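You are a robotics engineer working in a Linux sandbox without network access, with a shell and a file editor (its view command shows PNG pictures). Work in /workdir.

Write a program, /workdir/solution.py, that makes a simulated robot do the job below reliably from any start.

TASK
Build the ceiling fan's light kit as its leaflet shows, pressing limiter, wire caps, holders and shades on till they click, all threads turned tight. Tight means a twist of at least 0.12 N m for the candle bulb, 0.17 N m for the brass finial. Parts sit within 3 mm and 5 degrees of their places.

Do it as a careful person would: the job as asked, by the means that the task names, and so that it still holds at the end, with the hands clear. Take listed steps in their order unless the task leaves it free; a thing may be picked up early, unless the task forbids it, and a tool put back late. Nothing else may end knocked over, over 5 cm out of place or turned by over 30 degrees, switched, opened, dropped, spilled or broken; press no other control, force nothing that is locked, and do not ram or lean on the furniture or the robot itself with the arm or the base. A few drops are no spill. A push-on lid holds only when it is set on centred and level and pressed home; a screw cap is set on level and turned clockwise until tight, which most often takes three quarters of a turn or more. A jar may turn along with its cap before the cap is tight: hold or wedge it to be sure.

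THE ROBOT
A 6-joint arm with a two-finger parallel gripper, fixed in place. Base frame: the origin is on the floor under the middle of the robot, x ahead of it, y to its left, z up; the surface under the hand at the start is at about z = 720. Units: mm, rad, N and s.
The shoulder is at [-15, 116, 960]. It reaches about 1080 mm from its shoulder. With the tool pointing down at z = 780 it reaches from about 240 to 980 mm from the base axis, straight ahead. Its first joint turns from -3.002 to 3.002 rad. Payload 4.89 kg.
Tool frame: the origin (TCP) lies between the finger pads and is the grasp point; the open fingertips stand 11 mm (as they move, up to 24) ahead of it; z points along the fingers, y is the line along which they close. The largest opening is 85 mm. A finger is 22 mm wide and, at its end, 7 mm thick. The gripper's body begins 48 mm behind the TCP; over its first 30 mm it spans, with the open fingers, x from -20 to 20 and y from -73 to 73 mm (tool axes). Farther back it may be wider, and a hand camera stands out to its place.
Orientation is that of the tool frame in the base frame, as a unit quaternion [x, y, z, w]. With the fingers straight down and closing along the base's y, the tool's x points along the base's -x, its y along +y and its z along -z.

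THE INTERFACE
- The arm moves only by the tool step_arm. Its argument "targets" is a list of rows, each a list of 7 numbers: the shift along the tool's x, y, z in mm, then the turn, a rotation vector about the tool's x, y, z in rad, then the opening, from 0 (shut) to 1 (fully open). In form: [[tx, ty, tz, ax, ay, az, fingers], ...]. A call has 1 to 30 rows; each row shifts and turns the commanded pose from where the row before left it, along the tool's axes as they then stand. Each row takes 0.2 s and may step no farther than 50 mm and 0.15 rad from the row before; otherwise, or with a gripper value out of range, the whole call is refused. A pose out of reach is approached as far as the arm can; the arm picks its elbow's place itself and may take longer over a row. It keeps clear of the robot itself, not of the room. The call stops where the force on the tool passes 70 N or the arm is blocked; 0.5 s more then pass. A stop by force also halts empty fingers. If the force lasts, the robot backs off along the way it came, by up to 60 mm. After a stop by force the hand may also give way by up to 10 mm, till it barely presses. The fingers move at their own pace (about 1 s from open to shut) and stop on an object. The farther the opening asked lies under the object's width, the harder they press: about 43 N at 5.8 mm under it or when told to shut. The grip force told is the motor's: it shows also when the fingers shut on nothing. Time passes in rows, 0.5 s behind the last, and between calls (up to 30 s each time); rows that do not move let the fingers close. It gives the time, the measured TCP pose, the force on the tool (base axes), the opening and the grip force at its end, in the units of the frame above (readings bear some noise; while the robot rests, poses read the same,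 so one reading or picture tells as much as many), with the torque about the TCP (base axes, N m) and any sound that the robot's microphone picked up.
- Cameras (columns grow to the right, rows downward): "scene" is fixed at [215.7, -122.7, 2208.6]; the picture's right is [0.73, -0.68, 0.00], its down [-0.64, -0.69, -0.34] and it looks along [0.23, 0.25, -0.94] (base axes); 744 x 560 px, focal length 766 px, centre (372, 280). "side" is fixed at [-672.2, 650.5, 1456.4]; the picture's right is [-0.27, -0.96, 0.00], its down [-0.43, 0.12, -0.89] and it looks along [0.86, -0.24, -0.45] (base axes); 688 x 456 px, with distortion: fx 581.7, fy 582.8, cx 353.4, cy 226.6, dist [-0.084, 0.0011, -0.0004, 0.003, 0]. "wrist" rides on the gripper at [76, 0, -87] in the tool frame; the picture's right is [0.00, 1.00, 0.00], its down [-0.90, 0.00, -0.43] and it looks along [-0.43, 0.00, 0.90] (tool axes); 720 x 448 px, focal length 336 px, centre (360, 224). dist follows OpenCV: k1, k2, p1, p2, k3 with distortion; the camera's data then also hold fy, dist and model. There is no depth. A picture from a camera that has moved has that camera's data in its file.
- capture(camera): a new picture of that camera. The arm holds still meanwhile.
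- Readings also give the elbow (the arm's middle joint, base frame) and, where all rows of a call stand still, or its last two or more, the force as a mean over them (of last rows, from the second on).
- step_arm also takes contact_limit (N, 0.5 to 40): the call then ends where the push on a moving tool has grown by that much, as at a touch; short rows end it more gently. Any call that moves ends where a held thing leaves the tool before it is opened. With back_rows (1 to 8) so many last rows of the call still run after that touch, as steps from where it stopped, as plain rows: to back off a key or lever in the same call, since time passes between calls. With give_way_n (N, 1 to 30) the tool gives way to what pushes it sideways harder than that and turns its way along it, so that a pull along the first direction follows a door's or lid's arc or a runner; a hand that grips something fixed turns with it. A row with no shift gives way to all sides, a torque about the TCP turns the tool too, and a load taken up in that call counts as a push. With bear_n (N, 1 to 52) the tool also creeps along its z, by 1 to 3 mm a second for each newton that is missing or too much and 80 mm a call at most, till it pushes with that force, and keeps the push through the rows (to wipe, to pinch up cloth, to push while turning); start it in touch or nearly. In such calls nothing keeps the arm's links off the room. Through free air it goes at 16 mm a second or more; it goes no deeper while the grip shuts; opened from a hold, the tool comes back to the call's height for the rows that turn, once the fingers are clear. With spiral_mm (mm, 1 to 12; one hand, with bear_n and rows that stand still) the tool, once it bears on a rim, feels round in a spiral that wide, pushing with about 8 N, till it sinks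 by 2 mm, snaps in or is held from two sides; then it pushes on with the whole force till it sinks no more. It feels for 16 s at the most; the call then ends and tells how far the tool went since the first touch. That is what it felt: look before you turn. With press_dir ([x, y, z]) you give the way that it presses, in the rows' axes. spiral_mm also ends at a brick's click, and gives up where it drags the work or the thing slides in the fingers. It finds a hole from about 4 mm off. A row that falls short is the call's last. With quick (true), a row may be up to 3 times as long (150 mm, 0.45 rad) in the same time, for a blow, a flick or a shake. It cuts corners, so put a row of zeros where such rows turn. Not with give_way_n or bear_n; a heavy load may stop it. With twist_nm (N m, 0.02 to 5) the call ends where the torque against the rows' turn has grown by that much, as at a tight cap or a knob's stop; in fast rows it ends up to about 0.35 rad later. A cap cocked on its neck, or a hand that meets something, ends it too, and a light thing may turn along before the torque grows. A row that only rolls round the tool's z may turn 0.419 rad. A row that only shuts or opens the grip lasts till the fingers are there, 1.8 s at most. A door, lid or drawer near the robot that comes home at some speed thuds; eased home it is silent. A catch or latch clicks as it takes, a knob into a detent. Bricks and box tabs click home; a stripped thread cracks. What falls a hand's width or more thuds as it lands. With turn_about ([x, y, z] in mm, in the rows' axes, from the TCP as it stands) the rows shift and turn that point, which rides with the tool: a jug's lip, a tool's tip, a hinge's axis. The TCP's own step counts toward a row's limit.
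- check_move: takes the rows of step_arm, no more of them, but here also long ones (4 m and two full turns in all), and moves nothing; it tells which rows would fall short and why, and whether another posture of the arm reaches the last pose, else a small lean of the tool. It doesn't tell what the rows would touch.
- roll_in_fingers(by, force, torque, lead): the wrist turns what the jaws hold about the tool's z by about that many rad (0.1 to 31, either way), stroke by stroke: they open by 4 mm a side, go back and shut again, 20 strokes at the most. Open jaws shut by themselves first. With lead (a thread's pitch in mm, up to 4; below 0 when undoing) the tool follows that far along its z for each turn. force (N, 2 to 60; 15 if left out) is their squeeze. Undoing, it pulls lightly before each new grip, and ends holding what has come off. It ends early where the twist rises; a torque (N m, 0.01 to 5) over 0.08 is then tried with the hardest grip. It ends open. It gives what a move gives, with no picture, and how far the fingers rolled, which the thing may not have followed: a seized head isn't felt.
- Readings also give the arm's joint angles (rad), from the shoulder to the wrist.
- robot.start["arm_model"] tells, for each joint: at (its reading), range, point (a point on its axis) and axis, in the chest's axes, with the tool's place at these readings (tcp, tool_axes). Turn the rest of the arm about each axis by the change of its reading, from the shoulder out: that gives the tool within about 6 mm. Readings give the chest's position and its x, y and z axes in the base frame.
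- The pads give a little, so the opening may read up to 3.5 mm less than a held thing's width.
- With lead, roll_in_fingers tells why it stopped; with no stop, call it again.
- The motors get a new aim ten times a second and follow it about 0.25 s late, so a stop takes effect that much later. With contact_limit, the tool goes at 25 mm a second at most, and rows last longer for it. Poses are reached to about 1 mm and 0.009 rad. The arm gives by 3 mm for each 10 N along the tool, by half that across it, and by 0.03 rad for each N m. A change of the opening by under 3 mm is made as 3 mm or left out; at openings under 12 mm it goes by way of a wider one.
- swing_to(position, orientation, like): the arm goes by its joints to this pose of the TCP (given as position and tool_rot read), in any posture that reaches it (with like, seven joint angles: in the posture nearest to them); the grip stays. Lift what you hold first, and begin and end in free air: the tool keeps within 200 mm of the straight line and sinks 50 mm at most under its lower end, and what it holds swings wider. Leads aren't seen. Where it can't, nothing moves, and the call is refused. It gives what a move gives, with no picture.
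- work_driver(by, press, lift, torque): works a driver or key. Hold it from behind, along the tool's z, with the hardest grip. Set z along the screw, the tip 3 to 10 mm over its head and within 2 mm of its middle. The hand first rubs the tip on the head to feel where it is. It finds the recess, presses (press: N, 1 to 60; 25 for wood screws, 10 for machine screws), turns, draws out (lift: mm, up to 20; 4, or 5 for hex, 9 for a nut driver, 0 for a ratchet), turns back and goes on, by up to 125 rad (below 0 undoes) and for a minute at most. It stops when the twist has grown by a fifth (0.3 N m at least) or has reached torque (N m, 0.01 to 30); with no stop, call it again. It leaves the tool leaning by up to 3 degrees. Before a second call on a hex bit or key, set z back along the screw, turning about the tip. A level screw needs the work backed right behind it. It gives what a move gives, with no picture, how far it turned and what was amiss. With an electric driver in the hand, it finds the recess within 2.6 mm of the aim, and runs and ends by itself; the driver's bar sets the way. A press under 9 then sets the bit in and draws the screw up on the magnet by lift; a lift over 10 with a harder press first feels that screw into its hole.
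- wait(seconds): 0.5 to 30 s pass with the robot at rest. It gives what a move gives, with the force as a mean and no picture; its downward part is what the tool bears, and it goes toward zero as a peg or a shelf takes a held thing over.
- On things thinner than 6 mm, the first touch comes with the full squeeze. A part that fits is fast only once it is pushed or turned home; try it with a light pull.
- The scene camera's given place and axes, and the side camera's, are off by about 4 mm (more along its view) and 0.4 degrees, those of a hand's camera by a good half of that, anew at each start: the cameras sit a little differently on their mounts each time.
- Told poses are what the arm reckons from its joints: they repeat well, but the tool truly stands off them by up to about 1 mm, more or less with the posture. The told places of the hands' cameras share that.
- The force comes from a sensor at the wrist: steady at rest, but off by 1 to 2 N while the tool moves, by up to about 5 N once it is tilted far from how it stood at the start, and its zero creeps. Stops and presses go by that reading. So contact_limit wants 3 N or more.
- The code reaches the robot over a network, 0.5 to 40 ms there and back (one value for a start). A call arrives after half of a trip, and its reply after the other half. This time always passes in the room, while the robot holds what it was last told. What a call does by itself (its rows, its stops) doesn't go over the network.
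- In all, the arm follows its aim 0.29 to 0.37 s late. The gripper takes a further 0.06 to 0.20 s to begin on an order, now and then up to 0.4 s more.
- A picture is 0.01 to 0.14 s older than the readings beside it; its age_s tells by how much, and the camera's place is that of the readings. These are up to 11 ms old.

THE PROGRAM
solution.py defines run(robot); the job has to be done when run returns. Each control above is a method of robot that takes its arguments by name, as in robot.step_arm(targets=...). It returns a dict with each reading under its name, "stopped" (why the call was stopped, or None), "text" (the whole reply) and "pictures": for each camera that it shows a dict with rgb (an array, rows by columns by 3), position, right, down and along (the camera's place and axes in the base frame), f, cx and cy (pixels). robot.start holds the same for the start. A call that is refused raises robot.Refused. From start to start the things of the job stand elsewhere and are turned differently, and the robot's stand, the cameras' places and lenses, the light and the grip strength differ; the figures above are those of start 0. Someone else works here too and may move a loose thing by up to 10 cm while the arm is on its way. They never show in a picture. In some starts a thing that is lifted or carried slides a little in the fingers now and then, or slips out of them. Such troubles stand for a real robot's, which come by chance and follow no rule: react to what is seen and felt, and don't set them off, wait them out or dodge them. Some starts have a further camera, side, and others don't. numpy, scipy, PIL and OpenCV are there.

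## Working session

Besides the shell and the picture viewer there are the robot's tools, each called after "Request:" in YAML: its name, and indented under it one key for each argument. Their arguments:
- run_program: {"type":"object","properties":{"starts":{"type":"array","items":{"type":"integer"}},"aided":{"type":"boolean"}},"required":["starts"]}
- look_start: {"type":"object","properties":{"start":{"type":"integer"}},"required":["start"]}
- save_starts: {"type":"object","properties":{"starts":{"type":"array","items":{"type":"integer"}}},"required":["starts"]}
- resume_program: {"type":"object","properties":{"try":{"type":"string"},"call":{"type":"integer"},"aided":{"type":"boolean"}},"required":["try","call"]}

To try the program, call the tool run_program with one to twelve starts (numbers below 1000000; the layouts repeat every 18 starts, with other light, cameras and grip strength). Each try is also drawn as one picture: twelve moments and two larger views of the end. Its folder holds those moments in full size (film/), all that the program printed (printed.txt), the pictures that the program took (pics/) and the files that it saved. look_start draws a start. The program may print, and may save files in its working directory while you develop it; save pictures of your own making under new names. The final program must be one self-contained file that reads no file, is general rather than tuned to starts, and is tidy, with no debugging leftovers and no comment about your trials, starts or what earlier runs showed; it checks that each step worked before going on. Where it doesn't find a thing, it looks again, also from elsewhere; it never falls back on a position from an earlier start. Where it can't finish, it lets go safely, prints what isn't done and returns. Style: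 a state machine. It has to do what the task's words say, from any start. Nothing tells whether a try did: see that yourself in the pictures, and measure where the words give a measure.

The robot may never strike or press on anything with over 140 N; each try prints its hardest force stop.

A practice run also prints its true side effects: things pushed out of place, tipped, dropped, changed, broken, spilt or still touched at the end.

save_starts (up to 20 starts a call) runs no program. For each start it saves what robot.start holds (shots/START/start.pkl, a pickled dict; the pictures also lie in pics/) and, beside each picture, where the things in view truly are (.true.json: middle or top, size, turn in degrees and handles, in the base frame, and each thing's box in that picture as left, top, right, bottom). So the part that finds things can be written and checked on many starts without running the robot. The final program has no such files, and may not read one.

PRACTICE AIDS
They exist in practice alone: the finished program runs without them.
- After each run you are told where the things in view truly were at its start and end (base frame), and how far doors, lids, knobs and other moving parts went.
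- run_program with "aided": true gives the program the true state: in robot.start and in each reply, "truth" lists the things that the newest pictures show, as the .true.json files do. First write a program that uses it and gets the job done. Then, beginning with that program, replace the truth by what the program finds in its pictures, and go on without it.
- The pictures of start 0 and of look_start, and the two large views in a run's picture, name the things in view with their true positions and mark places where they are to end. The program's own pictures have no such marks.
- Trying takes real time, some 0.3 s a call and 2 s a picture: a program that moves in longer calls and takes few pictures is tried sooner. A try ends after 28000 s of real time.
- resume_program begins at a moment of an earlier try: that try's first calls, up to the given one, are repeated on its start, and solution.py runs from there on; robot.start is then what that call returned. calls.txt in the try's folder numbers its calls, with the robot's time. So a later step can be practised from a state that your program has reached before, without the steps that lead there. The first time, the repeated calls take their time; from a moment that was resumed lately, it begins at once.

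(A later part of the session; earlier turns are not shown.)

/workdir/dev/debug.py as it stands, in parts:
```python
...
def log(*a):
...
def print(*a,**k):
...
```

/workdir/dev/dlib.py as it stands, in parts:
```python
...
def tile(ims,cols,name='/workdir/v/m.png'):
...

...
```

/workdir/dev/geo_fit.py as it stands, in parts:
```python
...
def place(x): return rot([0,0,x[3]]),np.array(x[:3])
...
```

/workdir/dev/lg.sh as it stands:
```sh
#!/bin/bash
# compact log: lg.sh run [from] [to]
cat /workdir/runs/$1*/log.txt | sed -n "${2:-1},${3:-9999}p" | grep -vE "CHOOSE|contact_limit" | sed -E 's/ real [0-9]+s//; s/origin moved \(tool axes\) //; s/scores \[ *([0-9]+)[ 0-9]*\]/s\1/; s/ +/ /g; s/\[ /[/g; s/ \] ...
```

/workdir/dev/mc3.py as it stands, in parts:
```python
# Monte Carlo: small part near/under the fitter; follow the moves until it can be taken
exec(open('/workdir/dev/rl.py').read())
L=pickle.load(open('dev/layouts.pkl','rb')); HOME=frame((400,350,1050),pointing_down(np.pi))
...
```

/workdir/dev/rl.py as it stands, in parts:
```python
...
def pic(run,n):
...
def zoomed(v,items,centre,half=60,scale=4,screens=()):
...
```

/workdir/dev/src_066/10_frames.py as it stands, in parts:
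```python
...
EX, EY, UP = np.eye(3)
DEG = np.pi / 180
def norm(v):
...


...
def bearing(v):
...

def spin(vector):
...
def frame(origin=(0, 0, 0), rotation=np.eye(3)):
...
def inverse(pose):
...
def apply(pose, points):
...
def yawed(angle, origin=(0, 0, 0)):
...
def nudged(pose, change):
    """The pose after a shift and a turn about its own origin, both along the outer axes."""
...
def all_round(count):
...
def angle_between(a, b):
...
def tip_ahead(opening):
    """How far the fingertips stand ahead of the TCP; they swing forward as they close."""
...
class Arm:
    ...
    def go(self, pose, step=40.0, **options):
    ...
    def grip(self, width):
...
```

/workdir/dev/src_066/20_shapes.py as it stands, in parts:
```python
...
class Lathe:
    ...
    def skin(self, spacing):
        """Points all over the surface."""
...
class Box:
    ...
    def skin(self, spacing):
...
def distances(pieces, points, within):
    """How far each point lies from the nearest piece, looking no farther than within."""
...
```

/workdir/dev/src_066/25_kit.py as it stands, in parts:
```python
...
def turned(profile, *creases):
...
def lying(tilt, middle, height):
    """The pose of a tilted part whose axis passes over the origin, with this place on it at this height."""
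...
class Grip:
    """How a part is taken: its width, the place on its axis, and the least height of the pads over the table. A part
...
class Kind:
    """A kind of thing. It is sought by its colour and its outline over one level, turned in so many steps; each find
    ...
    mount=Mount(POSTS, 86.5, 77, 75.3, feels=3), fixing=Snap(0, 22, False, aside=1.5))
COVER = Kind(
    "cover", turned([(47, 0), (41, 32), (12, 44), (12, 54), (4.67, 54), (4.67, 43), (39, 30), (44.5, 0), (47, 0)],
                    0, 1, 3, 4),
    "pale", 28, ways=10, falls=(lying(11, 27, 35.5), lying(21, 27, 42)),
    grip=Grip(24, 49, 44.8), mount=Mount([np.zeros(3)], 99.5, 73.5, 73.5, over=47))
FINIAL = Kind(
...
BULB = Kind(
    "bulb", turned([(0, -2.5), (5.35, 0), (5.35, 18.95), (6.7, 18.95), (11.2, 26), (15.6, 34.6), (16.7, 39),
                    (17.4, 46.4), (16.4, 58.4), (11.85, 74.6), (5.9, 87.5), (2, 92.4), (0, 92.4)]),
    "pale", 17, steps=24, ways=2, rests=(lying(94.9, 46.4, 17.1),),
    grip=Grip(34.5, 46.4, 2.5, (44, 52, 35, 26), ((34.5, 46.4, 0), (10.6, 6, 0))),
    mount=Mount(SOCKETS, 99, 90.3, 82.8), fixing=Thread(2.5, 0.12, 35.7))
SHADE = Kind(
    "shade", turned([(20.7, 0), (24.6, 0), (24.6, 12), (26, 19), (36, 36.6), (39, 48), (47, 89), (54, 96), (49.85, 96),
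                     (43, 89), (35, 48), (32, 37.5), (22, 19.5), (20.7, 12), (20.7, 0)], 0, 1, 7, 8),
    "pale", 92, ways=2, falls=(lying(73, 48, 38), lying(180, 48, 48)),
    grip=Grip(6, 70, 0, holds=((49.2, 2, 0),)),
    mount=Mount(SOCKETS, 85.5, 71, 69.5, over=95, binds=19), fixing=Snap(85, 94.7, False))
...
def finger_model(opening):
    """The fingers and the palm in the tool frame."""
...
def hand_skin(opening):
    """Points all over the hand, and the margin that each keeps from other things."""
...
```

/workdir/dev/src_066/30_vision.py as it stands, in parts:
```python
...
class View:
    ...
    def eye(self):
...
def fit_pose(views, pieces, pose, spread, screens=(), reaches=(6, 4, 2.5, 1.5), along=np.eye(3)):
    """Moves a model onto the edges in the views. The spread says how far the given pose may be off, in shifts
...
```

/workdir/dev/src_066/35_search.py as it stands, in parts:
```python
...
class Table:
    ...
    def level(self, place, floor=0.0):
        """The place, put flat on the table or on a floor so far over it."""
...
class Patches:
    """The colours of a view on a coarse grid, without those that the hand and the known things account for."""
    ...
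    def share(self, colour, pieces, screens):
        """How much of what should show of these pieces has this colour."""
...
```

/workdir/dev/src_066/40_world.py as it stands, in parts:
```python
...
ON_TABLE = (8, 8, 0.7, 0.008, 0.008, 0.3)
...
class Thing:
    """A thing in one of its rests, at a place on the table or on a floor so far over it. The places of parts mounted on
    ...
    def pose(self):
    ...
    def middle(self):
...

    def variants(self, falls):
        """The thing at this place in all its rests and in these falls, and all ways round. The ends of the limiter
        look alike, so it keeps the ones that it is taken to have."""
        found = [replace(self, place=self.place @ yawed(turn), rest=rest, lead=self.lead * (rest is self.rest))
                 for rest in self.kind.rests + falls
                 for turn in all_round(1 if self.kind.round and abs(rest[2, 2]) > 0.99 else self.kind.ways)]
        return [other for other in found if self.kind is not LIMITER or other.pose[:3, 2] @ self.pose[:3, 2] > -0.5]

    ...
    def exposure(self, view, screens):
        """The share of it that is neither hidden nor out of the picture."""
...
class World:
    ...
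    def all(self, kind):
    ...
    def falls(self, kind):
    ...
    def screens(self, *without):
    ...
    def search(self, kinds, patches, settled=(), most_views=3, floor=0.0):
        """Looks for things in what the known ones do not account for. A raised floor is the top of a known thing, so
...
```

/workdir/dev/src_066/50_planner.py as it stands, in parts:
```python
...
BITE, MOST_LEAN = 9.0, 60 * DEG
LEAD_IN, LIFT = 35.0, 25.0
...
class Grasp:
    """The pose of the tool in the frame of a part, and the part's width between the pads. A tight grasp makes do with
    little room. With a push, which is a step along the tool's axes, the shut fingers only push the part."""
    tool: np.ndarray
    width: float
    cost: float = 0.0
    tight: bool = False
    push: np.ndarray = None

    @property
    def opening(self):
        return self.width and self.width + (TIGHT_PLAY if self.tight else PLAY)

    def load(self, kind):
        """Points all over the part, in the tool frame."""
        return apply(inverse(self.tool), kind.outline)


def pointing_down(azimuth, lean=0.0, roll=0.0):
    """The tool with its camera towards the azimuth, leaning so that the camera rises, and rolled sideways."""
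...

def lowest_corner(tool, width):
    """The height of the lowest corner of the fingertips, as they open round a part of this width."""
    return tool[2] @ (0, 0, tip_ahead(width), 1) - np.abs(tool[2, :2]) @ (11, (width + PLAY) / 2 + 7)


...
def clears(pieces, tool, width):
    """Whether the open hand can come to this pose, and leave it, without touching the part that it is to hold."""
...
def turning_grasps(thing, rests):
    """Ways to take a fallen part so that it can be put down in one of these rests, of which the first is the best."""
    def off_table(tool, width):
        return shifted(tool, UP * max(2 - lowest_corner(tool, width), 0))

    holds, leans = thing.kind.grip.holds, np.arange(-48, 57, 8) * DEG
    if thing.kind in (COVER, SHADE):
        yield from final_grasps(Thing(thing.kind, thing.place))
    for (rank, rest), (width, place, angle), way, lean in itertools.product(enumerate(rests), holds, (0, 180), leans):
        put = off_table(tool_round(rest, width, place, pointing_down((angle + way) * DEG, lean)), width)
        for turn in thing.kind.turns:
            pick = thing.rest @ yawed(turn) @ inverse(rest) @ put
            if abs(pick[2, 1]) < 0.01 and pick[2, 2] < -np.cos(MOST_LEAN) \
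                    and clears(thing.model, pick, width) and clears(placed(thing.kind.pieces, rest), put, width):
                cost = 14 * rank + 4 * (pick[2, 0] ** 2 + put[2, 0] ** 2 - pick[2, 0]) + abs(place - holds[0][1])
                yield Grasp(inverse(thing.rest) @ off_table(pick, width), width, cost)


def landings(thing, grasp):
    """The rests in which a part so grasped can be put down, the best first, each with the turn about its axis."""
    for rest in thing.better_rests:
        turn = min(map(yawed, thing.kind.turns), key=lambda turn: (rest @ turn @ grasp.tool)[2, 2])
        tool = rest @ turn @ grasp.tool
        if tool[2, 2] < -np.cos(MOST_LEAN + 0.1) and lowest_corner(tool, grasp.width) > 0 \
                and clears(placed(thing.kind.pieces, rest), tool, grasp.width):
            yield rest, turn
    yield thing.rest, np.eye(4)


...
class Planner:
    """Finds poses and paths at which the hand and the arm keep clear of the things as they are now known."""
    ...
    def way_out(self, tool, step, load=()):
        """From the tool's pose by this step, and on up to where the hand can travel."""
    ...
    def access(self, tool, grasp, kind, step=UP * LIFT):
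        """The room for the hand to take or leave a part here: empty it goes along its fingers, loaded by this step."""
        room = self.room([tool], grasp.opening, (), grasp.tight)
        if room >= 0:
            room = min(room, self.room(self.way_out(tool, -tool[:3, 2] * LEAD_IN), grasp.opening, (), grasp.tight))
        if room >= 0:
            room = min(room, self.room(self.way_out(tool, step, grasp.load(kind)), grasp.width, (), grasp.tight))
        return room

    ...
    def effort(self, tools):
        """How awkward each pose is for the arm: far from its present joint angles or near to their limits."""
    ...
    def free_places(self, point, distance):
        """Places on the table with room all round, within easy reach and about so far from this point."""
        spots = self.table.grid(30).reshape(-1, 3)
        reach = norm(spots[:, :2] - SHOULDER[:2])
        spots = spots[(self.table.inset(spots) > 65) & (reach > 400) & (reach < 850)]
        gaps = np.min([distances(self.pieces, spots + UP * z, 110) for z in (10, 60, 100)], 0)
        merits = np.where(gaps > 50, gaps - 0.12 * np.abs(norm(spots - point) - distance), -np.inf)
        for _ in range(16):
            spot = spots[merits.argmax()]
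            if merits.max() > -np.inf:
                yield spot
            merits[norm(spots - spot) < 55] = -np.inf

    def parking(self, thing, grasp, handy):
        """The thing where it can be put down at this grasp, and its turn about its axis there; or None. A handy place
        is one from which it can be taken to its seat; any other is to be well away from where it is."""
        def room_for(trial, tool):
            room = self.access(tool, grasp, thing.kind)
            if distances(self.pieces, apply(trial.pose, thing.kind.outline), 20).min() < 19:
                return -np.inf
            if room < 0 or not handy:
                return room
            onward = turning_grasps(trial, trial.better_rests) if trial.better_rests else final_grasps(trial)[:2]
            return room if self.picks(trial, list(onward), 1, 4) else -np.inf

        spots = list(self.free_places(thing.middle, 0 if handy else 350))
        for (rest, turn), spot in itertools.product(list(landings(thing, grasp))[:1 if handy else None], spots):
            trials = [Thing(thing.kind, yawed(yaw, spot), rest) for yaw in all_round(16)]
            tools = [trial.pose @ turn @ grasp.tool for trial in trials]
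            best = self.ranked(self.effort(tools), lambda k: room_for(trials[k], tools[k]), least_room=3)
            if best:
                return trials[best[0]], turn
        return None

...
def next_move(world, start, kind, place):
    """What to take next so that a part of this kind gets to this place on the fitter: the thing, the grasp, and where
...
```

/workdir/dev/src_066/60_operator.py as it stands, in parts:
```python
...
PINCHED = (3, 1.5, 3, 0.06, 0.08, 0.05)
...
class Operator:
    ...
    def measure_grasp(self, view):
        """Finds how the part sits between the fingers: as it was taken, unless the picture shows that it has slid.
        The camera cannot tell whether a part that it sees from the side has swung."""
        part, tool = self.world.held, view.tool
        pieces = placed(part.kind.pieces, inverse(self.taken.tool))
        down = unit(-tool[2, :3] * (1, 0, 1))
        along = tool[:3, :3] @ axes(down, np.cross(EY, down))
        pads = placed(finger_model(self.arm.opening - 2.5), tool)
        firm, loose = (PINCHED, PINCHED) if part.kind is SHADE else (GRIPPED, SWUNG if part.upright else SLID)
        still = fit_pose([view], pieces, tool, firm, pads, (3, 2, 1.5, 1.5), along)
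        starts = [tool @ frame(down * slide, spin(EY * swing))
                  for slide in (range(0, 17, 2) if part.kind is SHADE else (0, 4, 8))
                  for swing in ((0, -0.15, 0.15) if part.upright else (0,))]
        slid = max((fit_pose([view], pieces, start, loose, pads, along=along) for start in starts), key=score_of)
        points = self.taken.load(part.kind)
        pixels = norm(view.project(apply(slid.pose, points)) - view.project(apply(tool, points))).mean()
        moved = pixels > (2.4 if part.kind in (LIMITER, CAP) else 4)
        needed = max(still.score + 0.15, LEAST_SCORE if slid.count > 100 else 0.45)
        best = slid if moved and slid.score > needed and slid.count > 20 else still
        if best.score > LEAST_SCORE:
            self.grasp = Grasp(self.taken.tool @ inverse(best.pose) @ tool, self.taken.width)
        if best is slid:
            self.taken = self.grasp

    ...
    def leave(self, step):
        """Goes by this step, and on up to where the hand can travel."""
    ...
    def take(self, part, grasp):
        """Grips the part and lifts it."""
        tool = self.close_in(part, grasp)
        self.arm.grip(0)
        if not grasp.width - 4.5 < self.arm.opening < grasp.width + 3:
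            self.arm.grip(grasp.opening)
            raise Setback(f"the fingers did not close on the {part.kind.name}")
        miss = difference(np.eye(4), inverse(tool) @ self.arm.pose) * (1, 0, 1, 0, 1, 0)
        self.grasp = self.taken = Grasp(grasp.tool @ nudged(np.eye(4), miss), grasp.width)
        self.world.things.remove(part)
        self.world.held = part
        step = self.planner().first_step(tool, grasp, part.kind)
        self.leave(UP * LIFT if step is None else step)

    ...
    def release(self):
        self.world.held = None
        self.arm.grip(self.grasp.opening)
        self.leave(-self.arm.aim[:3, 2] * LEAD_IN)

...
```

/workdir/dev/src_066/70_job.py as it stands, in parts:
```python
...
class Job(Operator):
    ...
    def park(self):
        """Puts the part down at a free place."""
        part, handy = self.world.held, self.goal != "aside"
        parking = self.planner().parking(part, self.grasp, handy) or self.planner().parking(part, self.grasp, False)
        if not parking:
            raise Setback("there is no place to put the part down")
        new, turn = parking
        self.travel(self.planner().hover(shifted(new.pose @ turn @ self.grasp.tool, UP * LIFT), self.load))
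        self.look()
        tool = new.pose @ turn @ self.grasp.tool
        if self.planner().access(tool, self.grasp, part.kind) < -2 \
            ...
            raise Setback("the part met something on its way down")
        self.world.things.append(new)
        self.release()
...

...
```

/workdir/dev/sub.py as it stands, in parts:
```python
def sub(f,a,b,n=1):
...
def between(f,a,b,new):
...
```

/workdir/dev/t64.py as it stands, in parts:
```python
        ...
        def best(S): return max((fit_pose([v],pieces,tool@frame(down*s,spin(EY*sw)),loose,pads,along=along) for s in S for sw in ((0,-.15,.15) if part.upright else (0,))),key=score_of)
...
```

```bash
cd /workdir; diff -rq src dev/src_066; python3 - <<'E'
import glob,re,collections
T=collections.defaultdict(list); F=collections.defaultdict(collections.Counter); odd=[]
for f in sorted(glob.glob('runs/06[236]_*/log.txt')+glob.glob('runs/05[78]_*/log.txt')):
    kind=None; n=0
    for l in open(f):
        m=re.search(r'\] ([A-Z_]+) ([a-z ]+) real',l)
        if m: kind=m.group(2); st=m.group(1)
        if 'twists' in l:
            v=eval(l[l.index('twists')+7:l.rindex(']')+1]); w=sorted(x-v[0] for x in v[3:-1]); T[kind].append((round(w[-2],3),round(w[-1],3),len(w),f.split('/')[1]))
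        if 'heard' in l:
            b=re.search(r"bear_n': (\d+)",l); s=re.search(r'heard: (.*)',l).group(1)[:20]
            F[kind][(s.strip(),b.group(1) if b else st)]+=1
for k,v in T.items(): v.sort(); print(k,len(v),v[:3],v[len(v)//2],max(v,key=lambda x:x[1]))
for k,v in F.items(): print(k,dict(v))
E
W=150 dev/lg.sh 066_start76 | grep -B22 -A12 "does not go" | grep -vE "FETCH|CARRY|RECOVER"
```

```text
finial 37 [(0.25, 0.26, 6, '058_start56'), (0.25, 0.26, 6, '066_start79'), (0.25, 0.26, 9, '063_start70')] (0.26, 0.32, 7, '063_start74') (0.31, 0.37, 8, '066_start80')
bulb 144 [(0.16, 0.19, 5, '057_start55'), (0.17, 0.2, 6, '057_start51'), (0.18, 0.18, 2, '057_start51')] (0.18, 0.22, 7, '066_start82') (0.26, 0.26, 2, '063_start70')
limiter {('snap', '24'): 31, ('snap', '32'): 7, ('snap', '11'): 1}
wire cap {('snap', '24'): 65, ('snap', '32'): 9, ('snap', '11'): 3, ('thud | stopped in ro', 'CARRY'): 2}
holder {('snap', '32'): 116, ('snap', '24'): 27, ('snap', '39'): 4, ('thud | stopped in ro', 'FETCH'): 1}
shade {('snap', '24'): 104, ('snap', '32'): 40}
c155 p33 feel short 0.5 F [0.1, 0.4, 0.7]
c158 p33 PARK wire cap
c161 p33 in hand: [0.6 0. 0.3 0. 0.2 -0.1] still 0.76 slid 0.73 45 
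c165 p34 feel short 2.1 F [-0.2, 0.8, 1.2]
c168 p34 plan wire cap [481.8 634.8 727.4] seat tilt 96 w 14 lean 36
c172 p35 saw wire cap [-0.9 0.3 0.1 0. 0. 0.5] score 0.67 n34 
c176 p36 saw wire cap [0. 0.5 0.3 0 0 0] score 0.57 n47 
c179 p36 feel short -0.1 F [1.3, 0.0, -0.6]
c185 p36 in hand: [0.6 0. 0.3 0 0.2 0] still 0.66 slid 0.78 20 
c185 p37 saw fitter [0 -0.4 0.7 -0.1 0 -0.1] score 0.59 n684 
c188 p37 INSERT wire cap
c189 p37 in hand: [0. 0. 0. 0. 0. 0.] still 0.34 slid 0.65 16 
c189 p38 saw fitter [0.1 0.5 0.3 0.1 0.1 -0.1] score 0.59 n934 
c192 p38 feel short 15.8 F [0.6, 5.5, 2.3]
c193 p38 {'bear_n': 11} [596.4, 193.6, 826.0] F [1.4, 1.8, 6.6] o 12.0 
c196 p38 feel short 13.6 F [1.9, 3.0, 3.2]
c197 p38 {'bear_n': 11} [595.9, 193.7, 823.8] F [2.3, 0.5, 2.9] o 12.0 
c200 p38 feel short 11.3 F [0.5, 2.5, 2.1]
c201 p38 {'bear_n': 11} [595.8, 193.9, 820.1] F [0.9, 1.2, 5.7] o 11.6 
c202 p38 !! wire cap: it does not go into its seat
c206 p38 in hand: [-0.5 0 -0.2 0. -0.1 0.] still 0.43 slid 0.44 16 
c206 p39 saw fitter [0.2 -0.8 -0.4 -0.2 -0.1 0.] score 0.61 n673 
c209 p39 INSERT wire cap
c210 p39 in hand: [0. 0. 0. 0 0. 0.] still 0.40 slid 0.42 16 
c210 p40 saw fitter [-0.2 0.8 0.4 0.1 0.1 0] score 0.59 n952 
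c213 p40 feel short 8.0 F [1.0, 2.0, 2.6]
c216 p40 SNAP wire cap
c219 p41 saw fitter [-0.1 -0.1 -0.6 -0.1 0. 0.1] score 0.69 n956 
c219 p41 part off home [-0.2 0.2 1.6] tilt 0.2 2 0.83 50 
c223 p42 saw fitter [-0.2 -0.2 -0.5 0 0.1 0.] score 0.71 n677 
```

```bash
cd /workdir && python3 - <<'E'
exec(open('dev/sub.py').read())
sub('src/25_kit.py','falls=(lying(11, 27, 35.5), lying(21, 27, 42)),','falls=(lying(11, 27, 35.5), lying(21, 27, 42), lying(142.8, 27, 28.8), lying(180, 27, 27)),')
sub('src/25_kit.py','0, 1, 3, 4),','0, 1, 3, 4, 7),')
E
cat > dev/t74.py <<'E'
exec(open('/workdir/dev/rl.py').read())
run='062_start66'; ims=[]
for n in (49,50,51,52,53,54,56,81,85):
    v,w,g,d=pic(run,n); w.things=[t for t in w.things if t.kind is not COVER and not (t.kind is BULB and norm(t.middle[:2]-(680,560))<45)]
    for t in w.all(BULB):
        if norm(t.middle[:2]-(698,400))<10: t.lost=True
    p=Patches(v,w.table); t0=time.time(); w.search([COVER],[p]); c=w.all(COVER)
    G=Thing(COVER,w.table.level(frame((674,559,720)))).variants(COVER.falls)
    F=[(fit_pose([v],q.model,q.place,ON_TABLE,w.screens()),q) for q in G]; f,q=max(F,key=lambda x:x[0].score); q=replace(q,place=f.pose)
    print(n,[(t.middle,round(angle_between(t.rest[:3,2],UP)/DEG),round(bearing(t.place[:3,0])/DEG)) for t in c],'| best',round(f.score,2),f.count,q.middle,round(angle_between(q.rest[:3,2],UP)/DEG),round(bearing(q.place[:3,0])/DEG),'share',round(p.share('pale',q.pieces,w.screens()),2),'expo',round(q.exposure(v,w.screens()),2),round(distances(w.screens(),apply(q.pose,COVER.outline),9).min(),1))
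    ims.append(cv2.resize(zoomed(v,[(q.model,q.place)],q.middle,100 if n==85 else 70,3,w.screens()),(330,330)))
tile(ims[1:],4)
E
python3 dev/t74.py
```

```text
49 [] | best 0.52 130 [673.32 556.58 749.42] 143 157 share 0.85 expo 0.96 8.3
50 [(array([689.74, 558.32, 749.59]), 143, 64)] | best 0.5 77 [674.7  557.25 749.57] 143 154 share 0.7 expo 0.54 -3.0
51 [] | best 0.59 75 [674.31 559.34 749.61] 143 154 share 0.94 expo 0.31 6.6
52 [] | best 0.57 156 [671.78 554.5  749.45] 143 157 share 0.78 expo 1.0 9.0
53 [(array([682.96, 552.75, 749.67]), 143, -162)] | best 0.59 141 [674.58 557.91 749.47] 143 156 share 0.97 expo 0.65 -4.0
54 [(array([673.95, 549.94, 750.38]), 143, -177)] | best 0.66 149 [673.72 559.86 748.27] 143 150 share 1.0 expo 0.4 -4.0
56 [(array([686.01, 551.23, 747.81]), 180, -49)] | best 0.73 93 [674.56 557.86 749.44] 143 156 share 1.0 expo 0.45 -3.5
81 [] | best 0.41 296 [673.62 557.62 749.42] 143 153 share 0.9 expo 1.0 9.0
85 [] | best 0.5 238 [673.82 557.7  749.11] 143 151 share 0.97 expo 0.92 7.8
```

View /workdir/v/m.png

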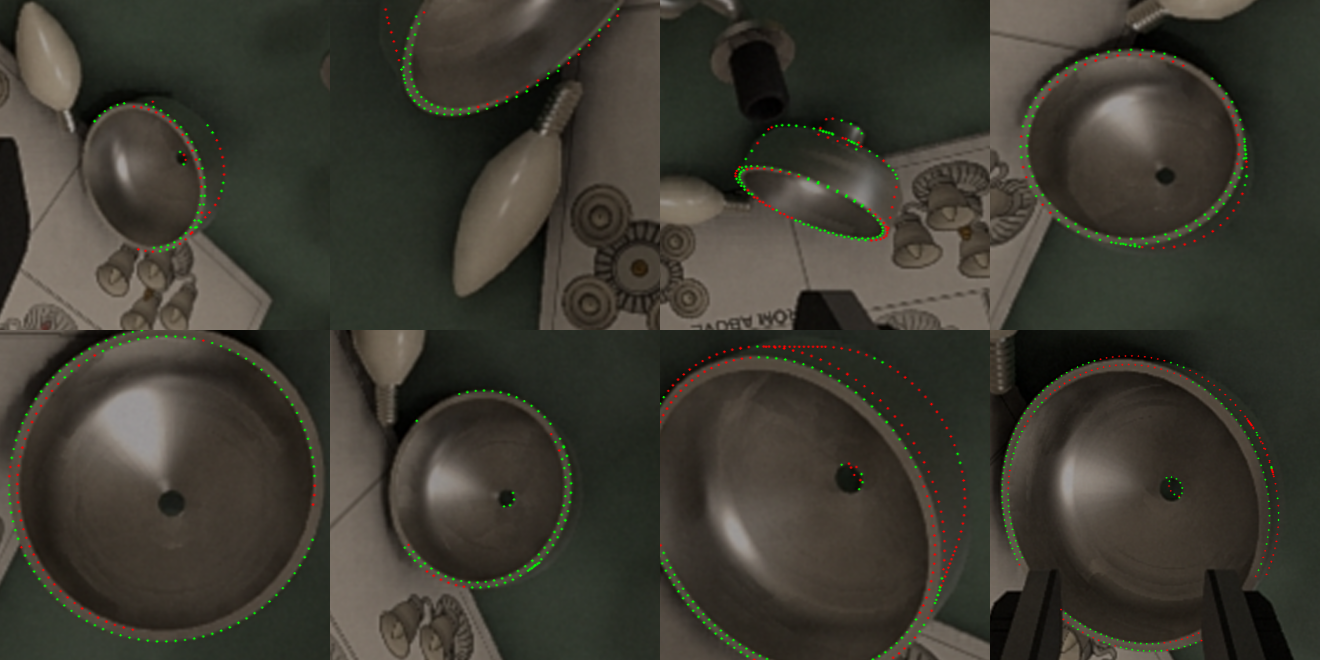

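```bash
cd /workdir && python3 - <<'E'
exec(open('dev/sub.py').read())
k='src/25_kit.py'
between(k,'COVER = Kind(','    grip=Grip(24, 49','''TOPPLING = lying(50, 0, 36)
COVER = Kind(
    "cover", turned([(47, 0), (41, 32), (12, 44), (12, 54), (4.67, 54), (4.67, 43), (38, 30), (43.5, 0), (47, 0)],
                    0, 1, 3, 4, 7),
    "pale", 28, ways=10, falls=(lying(11, 27, 35.5), lying(21, 27, 42), lying(142.8, 0, 50.3), lying(180, 0, 54)),
''')
f='src/50_planner.py'
sub(f,'''    little room. With a push, which is a step along the tool's axes, the shut fingers only push the part."""''','''    little room. With a push, which is a step along the tool's axes, the shut fingers only push the part. Having let go,
    the hand backs off so far."""''')
sub(f,'''    push: np.ndarray = None
''','''    push: np.ndarray = None
    back_off: float = LEAD_IN
''')
sub(f,'''def lowest_corner''','''def toppling_grasps():
    """Pinches of the wall of a cover that lies mouth up, so slanted that it can be turned past its tipping point."""
    for turn, side in itertools.product(all_round(24), (-1, 1)):
        rotation = spin(EX * side * 10 * DEG) @ TOPPLING[:3, :3].T @ pointing_down(0, 72 * DEG)
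        tool = frame((5, side * 43.5, 10) - rotation @ (11, 0, tip_ahead(5)), rotation)
        yield Grasp(yawed(turn) @ tool, 5, back_off=75)


def lowest_corner''')
sub(f,'''    if thing.kind in (COVER, SHADE):
''','''    if thing.kind is COVER and not thing.upright:
        yield from toppling_grasps()
    elif thing.kind in (COVER, SHADE):
''')
sub(f,'''    for rest in thing.better_rests:
        turn = min(map(yawed, thing.kind.turns), key=lambda turn: (rest @ turn @ grasp.tool)[2, 2])
        tool = rest @ turn @ grasp.tool
        if tool[2, 2] < -np.cos(MOST_LEAN + 0.1) and lowest_corner(tool, grasp.width) > 0 \\
''','''    for rest in (TOPPLING,) if thing.kind is COVER and not thing.upright else thing.better_rests:
        turn = min(map(yawed, thing.kind.turns), key=lambda turn: (rest @ turn @ grasp.tool)[2, 2])
        tool = rest @ turn @ grasp.tool
        if rest is TOPPLING or tool[2, 2] < -np.cos(MOST_LEAN + 0.1) and lowest_corner(tool, grasp.width) > 0 \\
''')
sub(f,'''            room = min(room, self.room(self.way_out(tool, -tool[:3, 2] * LEAD_IN), grasp.opening, (), grasp.tight))
''','''            empty = self.way_out(tool, -tool[:3, 2] * grasp.back_off)
            room = min(room, self.room(empty, grasp.opening, (), grasp.tight))
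''')
sub(f,'''            onward = turning_grasps(trial, trial.better_rests) if''','''            trial = trial.settled()
            onward = turning_grasps(trial, trial.better_rests) if''')
sub('src/40_world.py','''    def variants(self''','''    def settled(self):
        """The thing as it comes to lie when it is let go."""
        return Thing(self.kind, self.place, lost=True) if self.rest is TOPPLING else self

    def variants(self''')
sub('src/70_job.py','self.world.things.append(new)','self.world.things.append(new.settled())')
o='src/60_operator.py'
sub(o,'''        self.arm.grip(self.grasp.opening)
        self.leave(-self.arm.aim[:3, 2] * LEAD_IN)''','''        self.arm.grip(self.grasp.opening)
        self.leave(-self.arm.aim[:3, 2] * self.grasp.back_off)''')
sub(o,'''        firm, loose = (PINCHED, PINCHED) if part.kind is SHADE else''','''        pinched = self.taken.width < 8
        firm, loose = (PINCHED, PINCHED) if pinched else''')
sub(o,'range(0, 17, 2) if part.kind is SHADE else','range(0, 17, 2) if pinched else')
E
cat > dev/t75.py <<'E'
exec(open('/workdir/dev/rl.py').read())
g=next(toppling_grasps()); print('clear',distances(COVER.pieces,apply(g.tool,skin(finger_model(16),2)),9).min(),clears(COVER.pieces,g.tool,5))
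v,w,_,d=pic('062_start66',85); c=w.all(COVER)[0]; c.lost=False; c.rest=COVER.falls[2]; c.place=w.table.level(yawed(154*DEG,(688.5,550.7,0)))
w.things=[t for t in w.things if not t.lost]
t0=time.time(); p,g,goal=next_move(w,d['state']['aim'],COVER,np.zeros(3)); T=p.pose@g.tool; print(p.kind.name,goal,g.width,angle_between(T[:3,2],-UP)/DEG,T[:3,3],time.time()-t0)
pl=Planner(w,d['state']['aim'],p)
for h in (True,False):
    r=pl.parking(p,g,h)
    if r: T=r[0].pose@r[1]@g.tool; print(h,r[0].rest is TOPPLING,T[:3,3],T[:3,2])
E
python3 dev/t75.py; sed -i 's/(674,559,720)/(688,551,720)/' dev/t74.py; python3 dev/t74.py
```

```text
clear 3.5 False
cover handy 5 35.156925575496146 [677.67 585.54 804.99] 1.394946813583374
False False [286.89 480.48 804.99] [-0.58 -0.01 -0.82]
49 [(array([673.2 , 557.46, 749.63]), 143, 156)] | best 0.68 111 [673.26 557.57 749.64] 143 156 share 1.0 expo 0.44 -0.7
50 [(array([677.92, 561.76, 749.62]), 143, 145)] | best 0.69 123 [673.62 556.73 749.57] 143 157 share 0.8 expo 0.62 -2.5
51 [] | best 0.64 75 [674.85 559.11 749.61] 143 152 share 0.94 expo 0.32 6.5
52 [] | best 0.6 150 [671.94 556.42 749.49] 143 157 share 0.8 expo 1.0 9.0
53 [(array([686.69, 566.36, 749.49]), 143, 89)] | best 0.7 95 [676.64 561.55 749.73] 143 145 share 0.99 expo 0.54 -3.5
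54 [(array([678.92, 562.64, 748.64]), 143, 115)] | best 0.93 157 [674.35 558.33 749.52] 143 155 share 1.0 expo 0.58 -3.5
56 [(array([689.88, 563.84, 749.42]), 143, 71)] | best 0.8 107 [674.4  558.2  749.61] 143 155 share 1.0 expo 0.57 -4.0
81 [(array([672.87, 557.07, 749.16]), 143, 160)] | best 0.55 212 [675.27 559.73 750.  ] 143 151 share 1.0 expo 0.53 -2.5
85 [(array([674.16, 557.07, 749.95]), 143, 149)] | best 0.42 171 [672.62 552.91 749.76] 143 175 share 0.96 expo 0.49 -2.1
```

```bash
cd /workdir && cat >> dev/t75.py <<'E'
rest,turn=next(landings(p,g)); T=rest@turn@g.tool; print(T); h,m=hand_skin(16); z=apply(T,h)[:,2]-m; print(z.min(),h[z.argmin()])
spot=next(pl.free_places(p.middle,0)); print(spot)
tools=[yawed(y,spot)@T for y in all_round(16)]; print(pl.effort(tools)); print([round(pl.room([t],16),1) for t in tools])
E
python3 dev/t75.py
```

```text
clear 3.5 False
cover handy 5 35.156925575496146 [677.67 585.54 804.99] 1.4611148834228516
False False [286.89 480.48 804.99] [-0.58 -0.01 -0.82]
[[  0.3    0.13   0.94 -15.39]
 [  0.15  -0.98   0.09 -47.36]
 [  0.94   0.11  -0.31  35.87]
 [  0.     0.     0.     1.  ]]
1.4287107763300346 [-54. -22. -81.]
[641.26 516.65 720.8 ]
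[ inf  inf 4.98 2.95  inf 3.49  inf  inf  inf  inf  inf  inf  inf  inf  inf  inf]
[-inf, -inf, np.float64(-64.5), np.float64(-59.0), -inf, np.float64(-0.9), -inf, -inf, -inf, -inf, -inf, -inf, -inf, -inf, -inf, -inf]
```

```bash
cd /workdir && sed -i 's/TOPPLING = lying(50, 0, 36)/TOPPLING = lying(51, 0, 36.5)/' src/25_kit.py && sed -i 's/pointing_down(0, 72 \* DEG)/pointing_down(0, 70 * DEG)/' src/50_planner.py && python3 dev/t75.py | head -4; cat dev/t55.py | head -20; python3 - <<'E'
import pickle
d=pickle.load(open('/workdir/runs/062_start66/state_259.pkl','rb')); print(d['upset'],[(t['kind'],t['lost']) for t in d['things'] if t['lost']])
E
```

```text
clear 2.692582403567252 False
cover handy 5 36.03101924474479 [677.22 585.42 804.93] 1.897707223892212
False False [267.9  500.38 804.93] [-0.41  0.42 -0.81]
[[  0.33   0.13   0.93 -15.43]
# dry runs with one fallen part at a random place
exec(open('/workdir/dev/t9.py').read().split("if __name__")[0])
np.set_printoptions(precision=1,suppress=True)
for seed in range(*map(int,sys.argv[1:3])):
    rng=np.random.default_rng(seed); s=rng.choice(sorted(L)); w=world_of(L[s])
    kind,rest=[(k,r) for k in BUILD_ORDER for r in k.falls][seed%10]
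    for k in BUILD_ORDER[:BUILD_ORDER.index(kind)]:
        w.things=[t for t in w.things if t.kind is not k]; w.fitter.parts+=[Thing(k,frame(p+UP*k.mount.home)) for p in k.mount.places]
    t=w.all(kind)[rng.integers(kind.count)]; w.things=[q for q in w.things if q.kind is not kind or q is t]; old=t.place; t.rest=rest
    for _ in range(200):
        t.place=shifted(old@yawed(rng.uniform(0,7)),heading(rng.uniform(0,7))*rng.uniform(0,120)); pts=skin(t.pieces,4)
        if distances(w.screens(t),pts,80).min()>3 and w.table.inset(pts).min()>10 and norm(t.middle[:2]-SHOULDER[:2])<1000: break
    pose=frame((400,350,1050),pointing_down(np.pi)); out=[]; T0=time.time(); place=kind.mount.places[0]
    for _ in range(5):
        try: tg,g,goal=next_move(w,pose,kind,place)
        except Setback as e: out.append('SETBACK'); break
        if goal=='seat': out.append('seat'); break
        P=Planner(w,pose,tg); tool=P.pick_pose(tg,g)
        if g.push is not None: tg.place=shifted(tg.place,tool[:3,:3]@g.push); out.append('push'); continue
        if Planner(w,pose).path(P.way_out(tool,-tool[:3,2]*LEAD_IN)[-1],85) is None: out.append('NOPATH')
['cover'] [('cover', True)]
```

```bash
cd /workdir && cat >> dev/t75.py <<'E'
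for spot in pl.free_places(p.middle,0):
    tools=[yawed(y,spot)@T for y in all_round(16)]; R=[pl.room([t],16) for t in tools]
    print(spot,[(k,round(float(R[k]),1),round(float(pl.access(tools[k],g,COVER)),1)) for k in range(16) if R[k]>0])
E
python3 dev/t75.py | tail -20 | cut -c1-170
```

```text
5.972201265203245 [-54. -22. -81.]
[641.26 516.65 720.8 ]
[ inf  inf 4.44 2.73 4.25 3.27  inf  inf  inf  inf  inf  inf  inf  inf  inf  inf]
[-inf, -inf, np.float64(-53.5), np.float64(-52.5), np.float64(-53.3), np.float64(1.2), -inf, -inf, -inf, -inf, -inf, -inf, -inf, -inf, -inf, -inf]
[641.26 516.65 720.8 ] [(5, 1.2, 1.2)]
[812.05 390.82 720.8 ] []
[619.5 580.1 720.8] []
[301.86 513.75 720.8 ] []
[684.41 432.16 720.8 ] [(5, 6.0, -4.9)]
[748.23 411.49 720.8 ] [(5, 0.2, -inf)]
[576.72 622.17 720.8 ] []
[343.92 556.54 720.8 ] []
[385.62 641.75 720.8 ] []
[512.9  642.84 720.8 ] []
[365.68 493.08 720.8 ] []
[235.51 831.4  720.8 ] []
[769.98 348.03 720.8 ] []
[ 88.29 681.64 720.8 ] []
[238.04 534.42 720.8 ] []
[299.33 810.73 720.8 ] []
```

```bash
cd /workdir && sed -i 's/        for _ in range(16):/        for _ in range(40):/' src/50_planner.py && python3 dev/t75.py | grep -v "\[\]$" | cut -c1-150 | sed -n '2,3p;12,40p'; sed 's/kind,rest=\[(k,r).*/kind,rest=COVER,COVER.falls[2+(seed%4==3)]/; ' dev/t55.py > dev/t76.py; tail -8 dev/t76.py
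```

```text
cover handy 5 36.03101924474479 [677.22 585.42 804.93] 2.4175167083740234
False False [267.9  500.38 804.93] [-0.41  0.42 -0.81]
[641.26 516.65 720.8 ] [(5, 1.2, 1.2)]
[684.41 432.16 720.8 ] [(5, 6.0, -4.9)]
[748.23 411.49 720.8 ] [(5, 0.2, -inf)]
[877.67 158.03 720.8 ] [(3, 1.1, 1.1), (4, 6.0, -inf)]
        pose=P.way_out(tool,UP*25,g.load(tg.kind))[-1]; w.things.remove(tg); P=Planner(w,pose)
        new,tn=P.parking(tg,replace(g,tight=False),goal=='handy') or P.parking(tg,g,False); t2=new.pose@tn@g.tool
        if P.path(P.way_out(t2,UP*25,g.load(tg.kind))[-1],g.width,g.load(tg.kind)) is None: out.append('NOPATH2')
        pose=P.way_out(t2,-t2[:3,2]*LEAD_IN)[-1]; w.things.append(new)
        ln=lambda T:round(np.sign(T[2,0])*angle_between(T[:3,2],-UP)/DEG); tl=lambda q:round(angle_between(q.rest[:3,2],UP)/DEG)
        out.append(f"[{goal[0]} {tg.kind.name[-4:]} {tl(tg)}>{tl(new)} w{g.width:.0f} lean {ln(tool)}>{ln(t2)}]")
    else: out.append('LOOP')
    print(seed,kind.name,round(time.time()-T0),'s',*out,flush=True)
```

```bash
cd /workdir && sed -i 's/w.things.append(new)$/w.things.append(replace(new.settled(),lost=False))/; s/for _ in range(5):/for _ in range(3):/' dev/t76.py && timeout 550 python3 dev/t76.py 0 16 | cut -c1-140
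```

```text
0 cover 1 s [h over 143>51 w5 lean -45>70] seat
1 cover 1 s [h over 143>51 w5 lean -23>70] seat
2 cover 2 s [h over 143>51 w5 lean -23>70] seat
3 cover 2 s [h over 180>51 w5 lean -60>70] seat
4 cover 0 s [h over 143>51 w5 lean -27>70] seat
5 cover 1 s [h over 143>51 w5 lean -28>70] seat
6 cover 1 s [h over 143>51 w5 lean -23>70] seat
7 cover 1 s [h over 180>51 w5 lean -60>70] seat
8 cover 1 s [h over 143>51 w5 lean -28>70] seat
9 cover 1 s [h over 143>51 w5 lean -36>70] seat
10 cover 1 s [h over 143>51 w5 lean -27>70] seat
11 cover 0 s [h over 180>51 w5 lean -60>70] seat
12 cover 1 s [h over 143>51 w5 lean -36>70] seat
13 cover 1 s [h over 143>51 w5 lean -28>70] seat
14 cover 0 s [h over 143>51 w5 lean -23>70] seat
15 cover 1 s [h over 180>51 w5 lean -60>70] seat
```

```bash
cd /workdir; python3 - <<'E'
exec(open('dev/sub.py').read())
sub('src/50_planner.py','''            trials = [Thing(thing.kind, yawed(yaw, spot), rest) for yaw in all_round(16)]''','''            trials = [Thing(thing.kind, yawed(yaw, spot), rest) for yaw in all_round(48 if rest is TOPPLING else 16)]''')
o='src/60_operator.py'
sub(o,'self.grasp = Grasp(self.taken.tool @ inverse(best.pose) @ tool, self.taken.width)','self.grasp = replace(self.taken, tool=self.taken.tool @ inverse(best.pose) @ tool)')
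sub(o,'self.grasp = self.taken = Grasp(grasp.tool @ nudged(np.eye(4), miss), grasp.width)','self.grasp = self.taken = replace(grasp, tool=grasp.tool @ nudged(np.eye(4), miss), tight=False)')
E
python3 dev/t75.py | sed -n 2,4p; ./build.sh dev runs/062_start66/state_259.pkl dev/one.py
```

```text
cover handy 5 36.03101924474479 [677.22 585.42 804.93] 0.6371169090270996
True True [733.1  442.45 757.89] [-0.54  0.76 -0.35]
False True [922.57 136.55 757.89] [ 0.03  0.94 -0.35]
2476 solution.py
```

Request:
resume_program:
  try: "062_start66"
  call: 259

```text
start 66: the program ran to its end; ended at 479 s after 57 calls; force stops 0; side effects: none; picture: runs/067_start66/film.png
truly, at the start (base frame, mm): fan light fitter middle [594.0, 311.0, 791.0], turned -45.0 degrees; hub cover middle [909.0, 350.0, 747.0], turned -153.0 degrees; shade holder middle [630.0, 112.0, 730.0], turned -46.0 degrees; candle bulb middle [907.0, -78.0, 738.0], turned 95.0 degrees; glass shade middle [470.0, 744.0, 768.0], turned 131.0 degrees; shade holder middle [697.0, 25.0, 730.0], turned 48.0 degrees; candle bulb middle [698.0, 400.0, 738.0], turned -50.0 degrees; glass shade middle [487.0, 536.0, 768.0], turned -125.0 degrees; shade holder middle [794.0, -37.0, 730.0], turned -124.0 degrees; candle bulb middle [844.0, 259.0, 738.0], turned -32.0 degrees; glass shade middle [390.0, 366.0, 768.0], turned 156.0 degrees; shade holder middle [1055.0, 56.0, 730.0], turned -165.0 degrees; candle bulb middle [983.0, 198.0, 738.0], turned 139.0 degrees; glass shade middle [260.0, 675.0, 768.0], turned -53.0 degrees; wire cap middle [441.0, 458.0, 727.0], turned -41.0 degrees; wire cap middle [573.0, 138.0, 727.0], turned 118.0 degrees
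truly, at the end (base frame, mm): fan light fitter middle [594.0, 311.0, 791.0], turned -45.0 degrees; hub cover middle [594.0, 312.0, 821.0], turned 18.0 degrees; shade holder middle [630.0, 112.0, 730.0], turned -46.0 degrees; candle bulb middle [907.0, -78.0, 738.0], turned 95.0 degrees; glass shade middle [470.0, 744.0, 768.0], turned 131.0 degrees; shade holder middle [697.0, 25.0, 730.0], turned 48.0 degrees; candle bulb middle [758.0, 511.0, 736.0], turned 22.0 degrees; glass shade middle [487.0, 536.0, 768.0], turned -125.0 degrees; shade holder middle [794.0, -37.0, 730.0], turned -124.0 degrees; candle bulb middle [844.0, 259.0, 738.0], turned -32.0 degrees; glass shade middle [390.0, 366.0, 768.0], turned 156.0 degrees; shade holder middle [1055.0, 56.0, 730.0], turned -165.0 degrees; candle bulb middle [983.0, 198.0, 738.0], turned 139.0 degrees; glass shade middle [260.0, 675.0, 768.0], turned -53.0 degrees; wire cap middle [566.0, 312.0, 807.0], turned -153.0 degrees; wire cap middle [593.0, 339.0, 807.0], turned 86.0 degrees
dev stop
```

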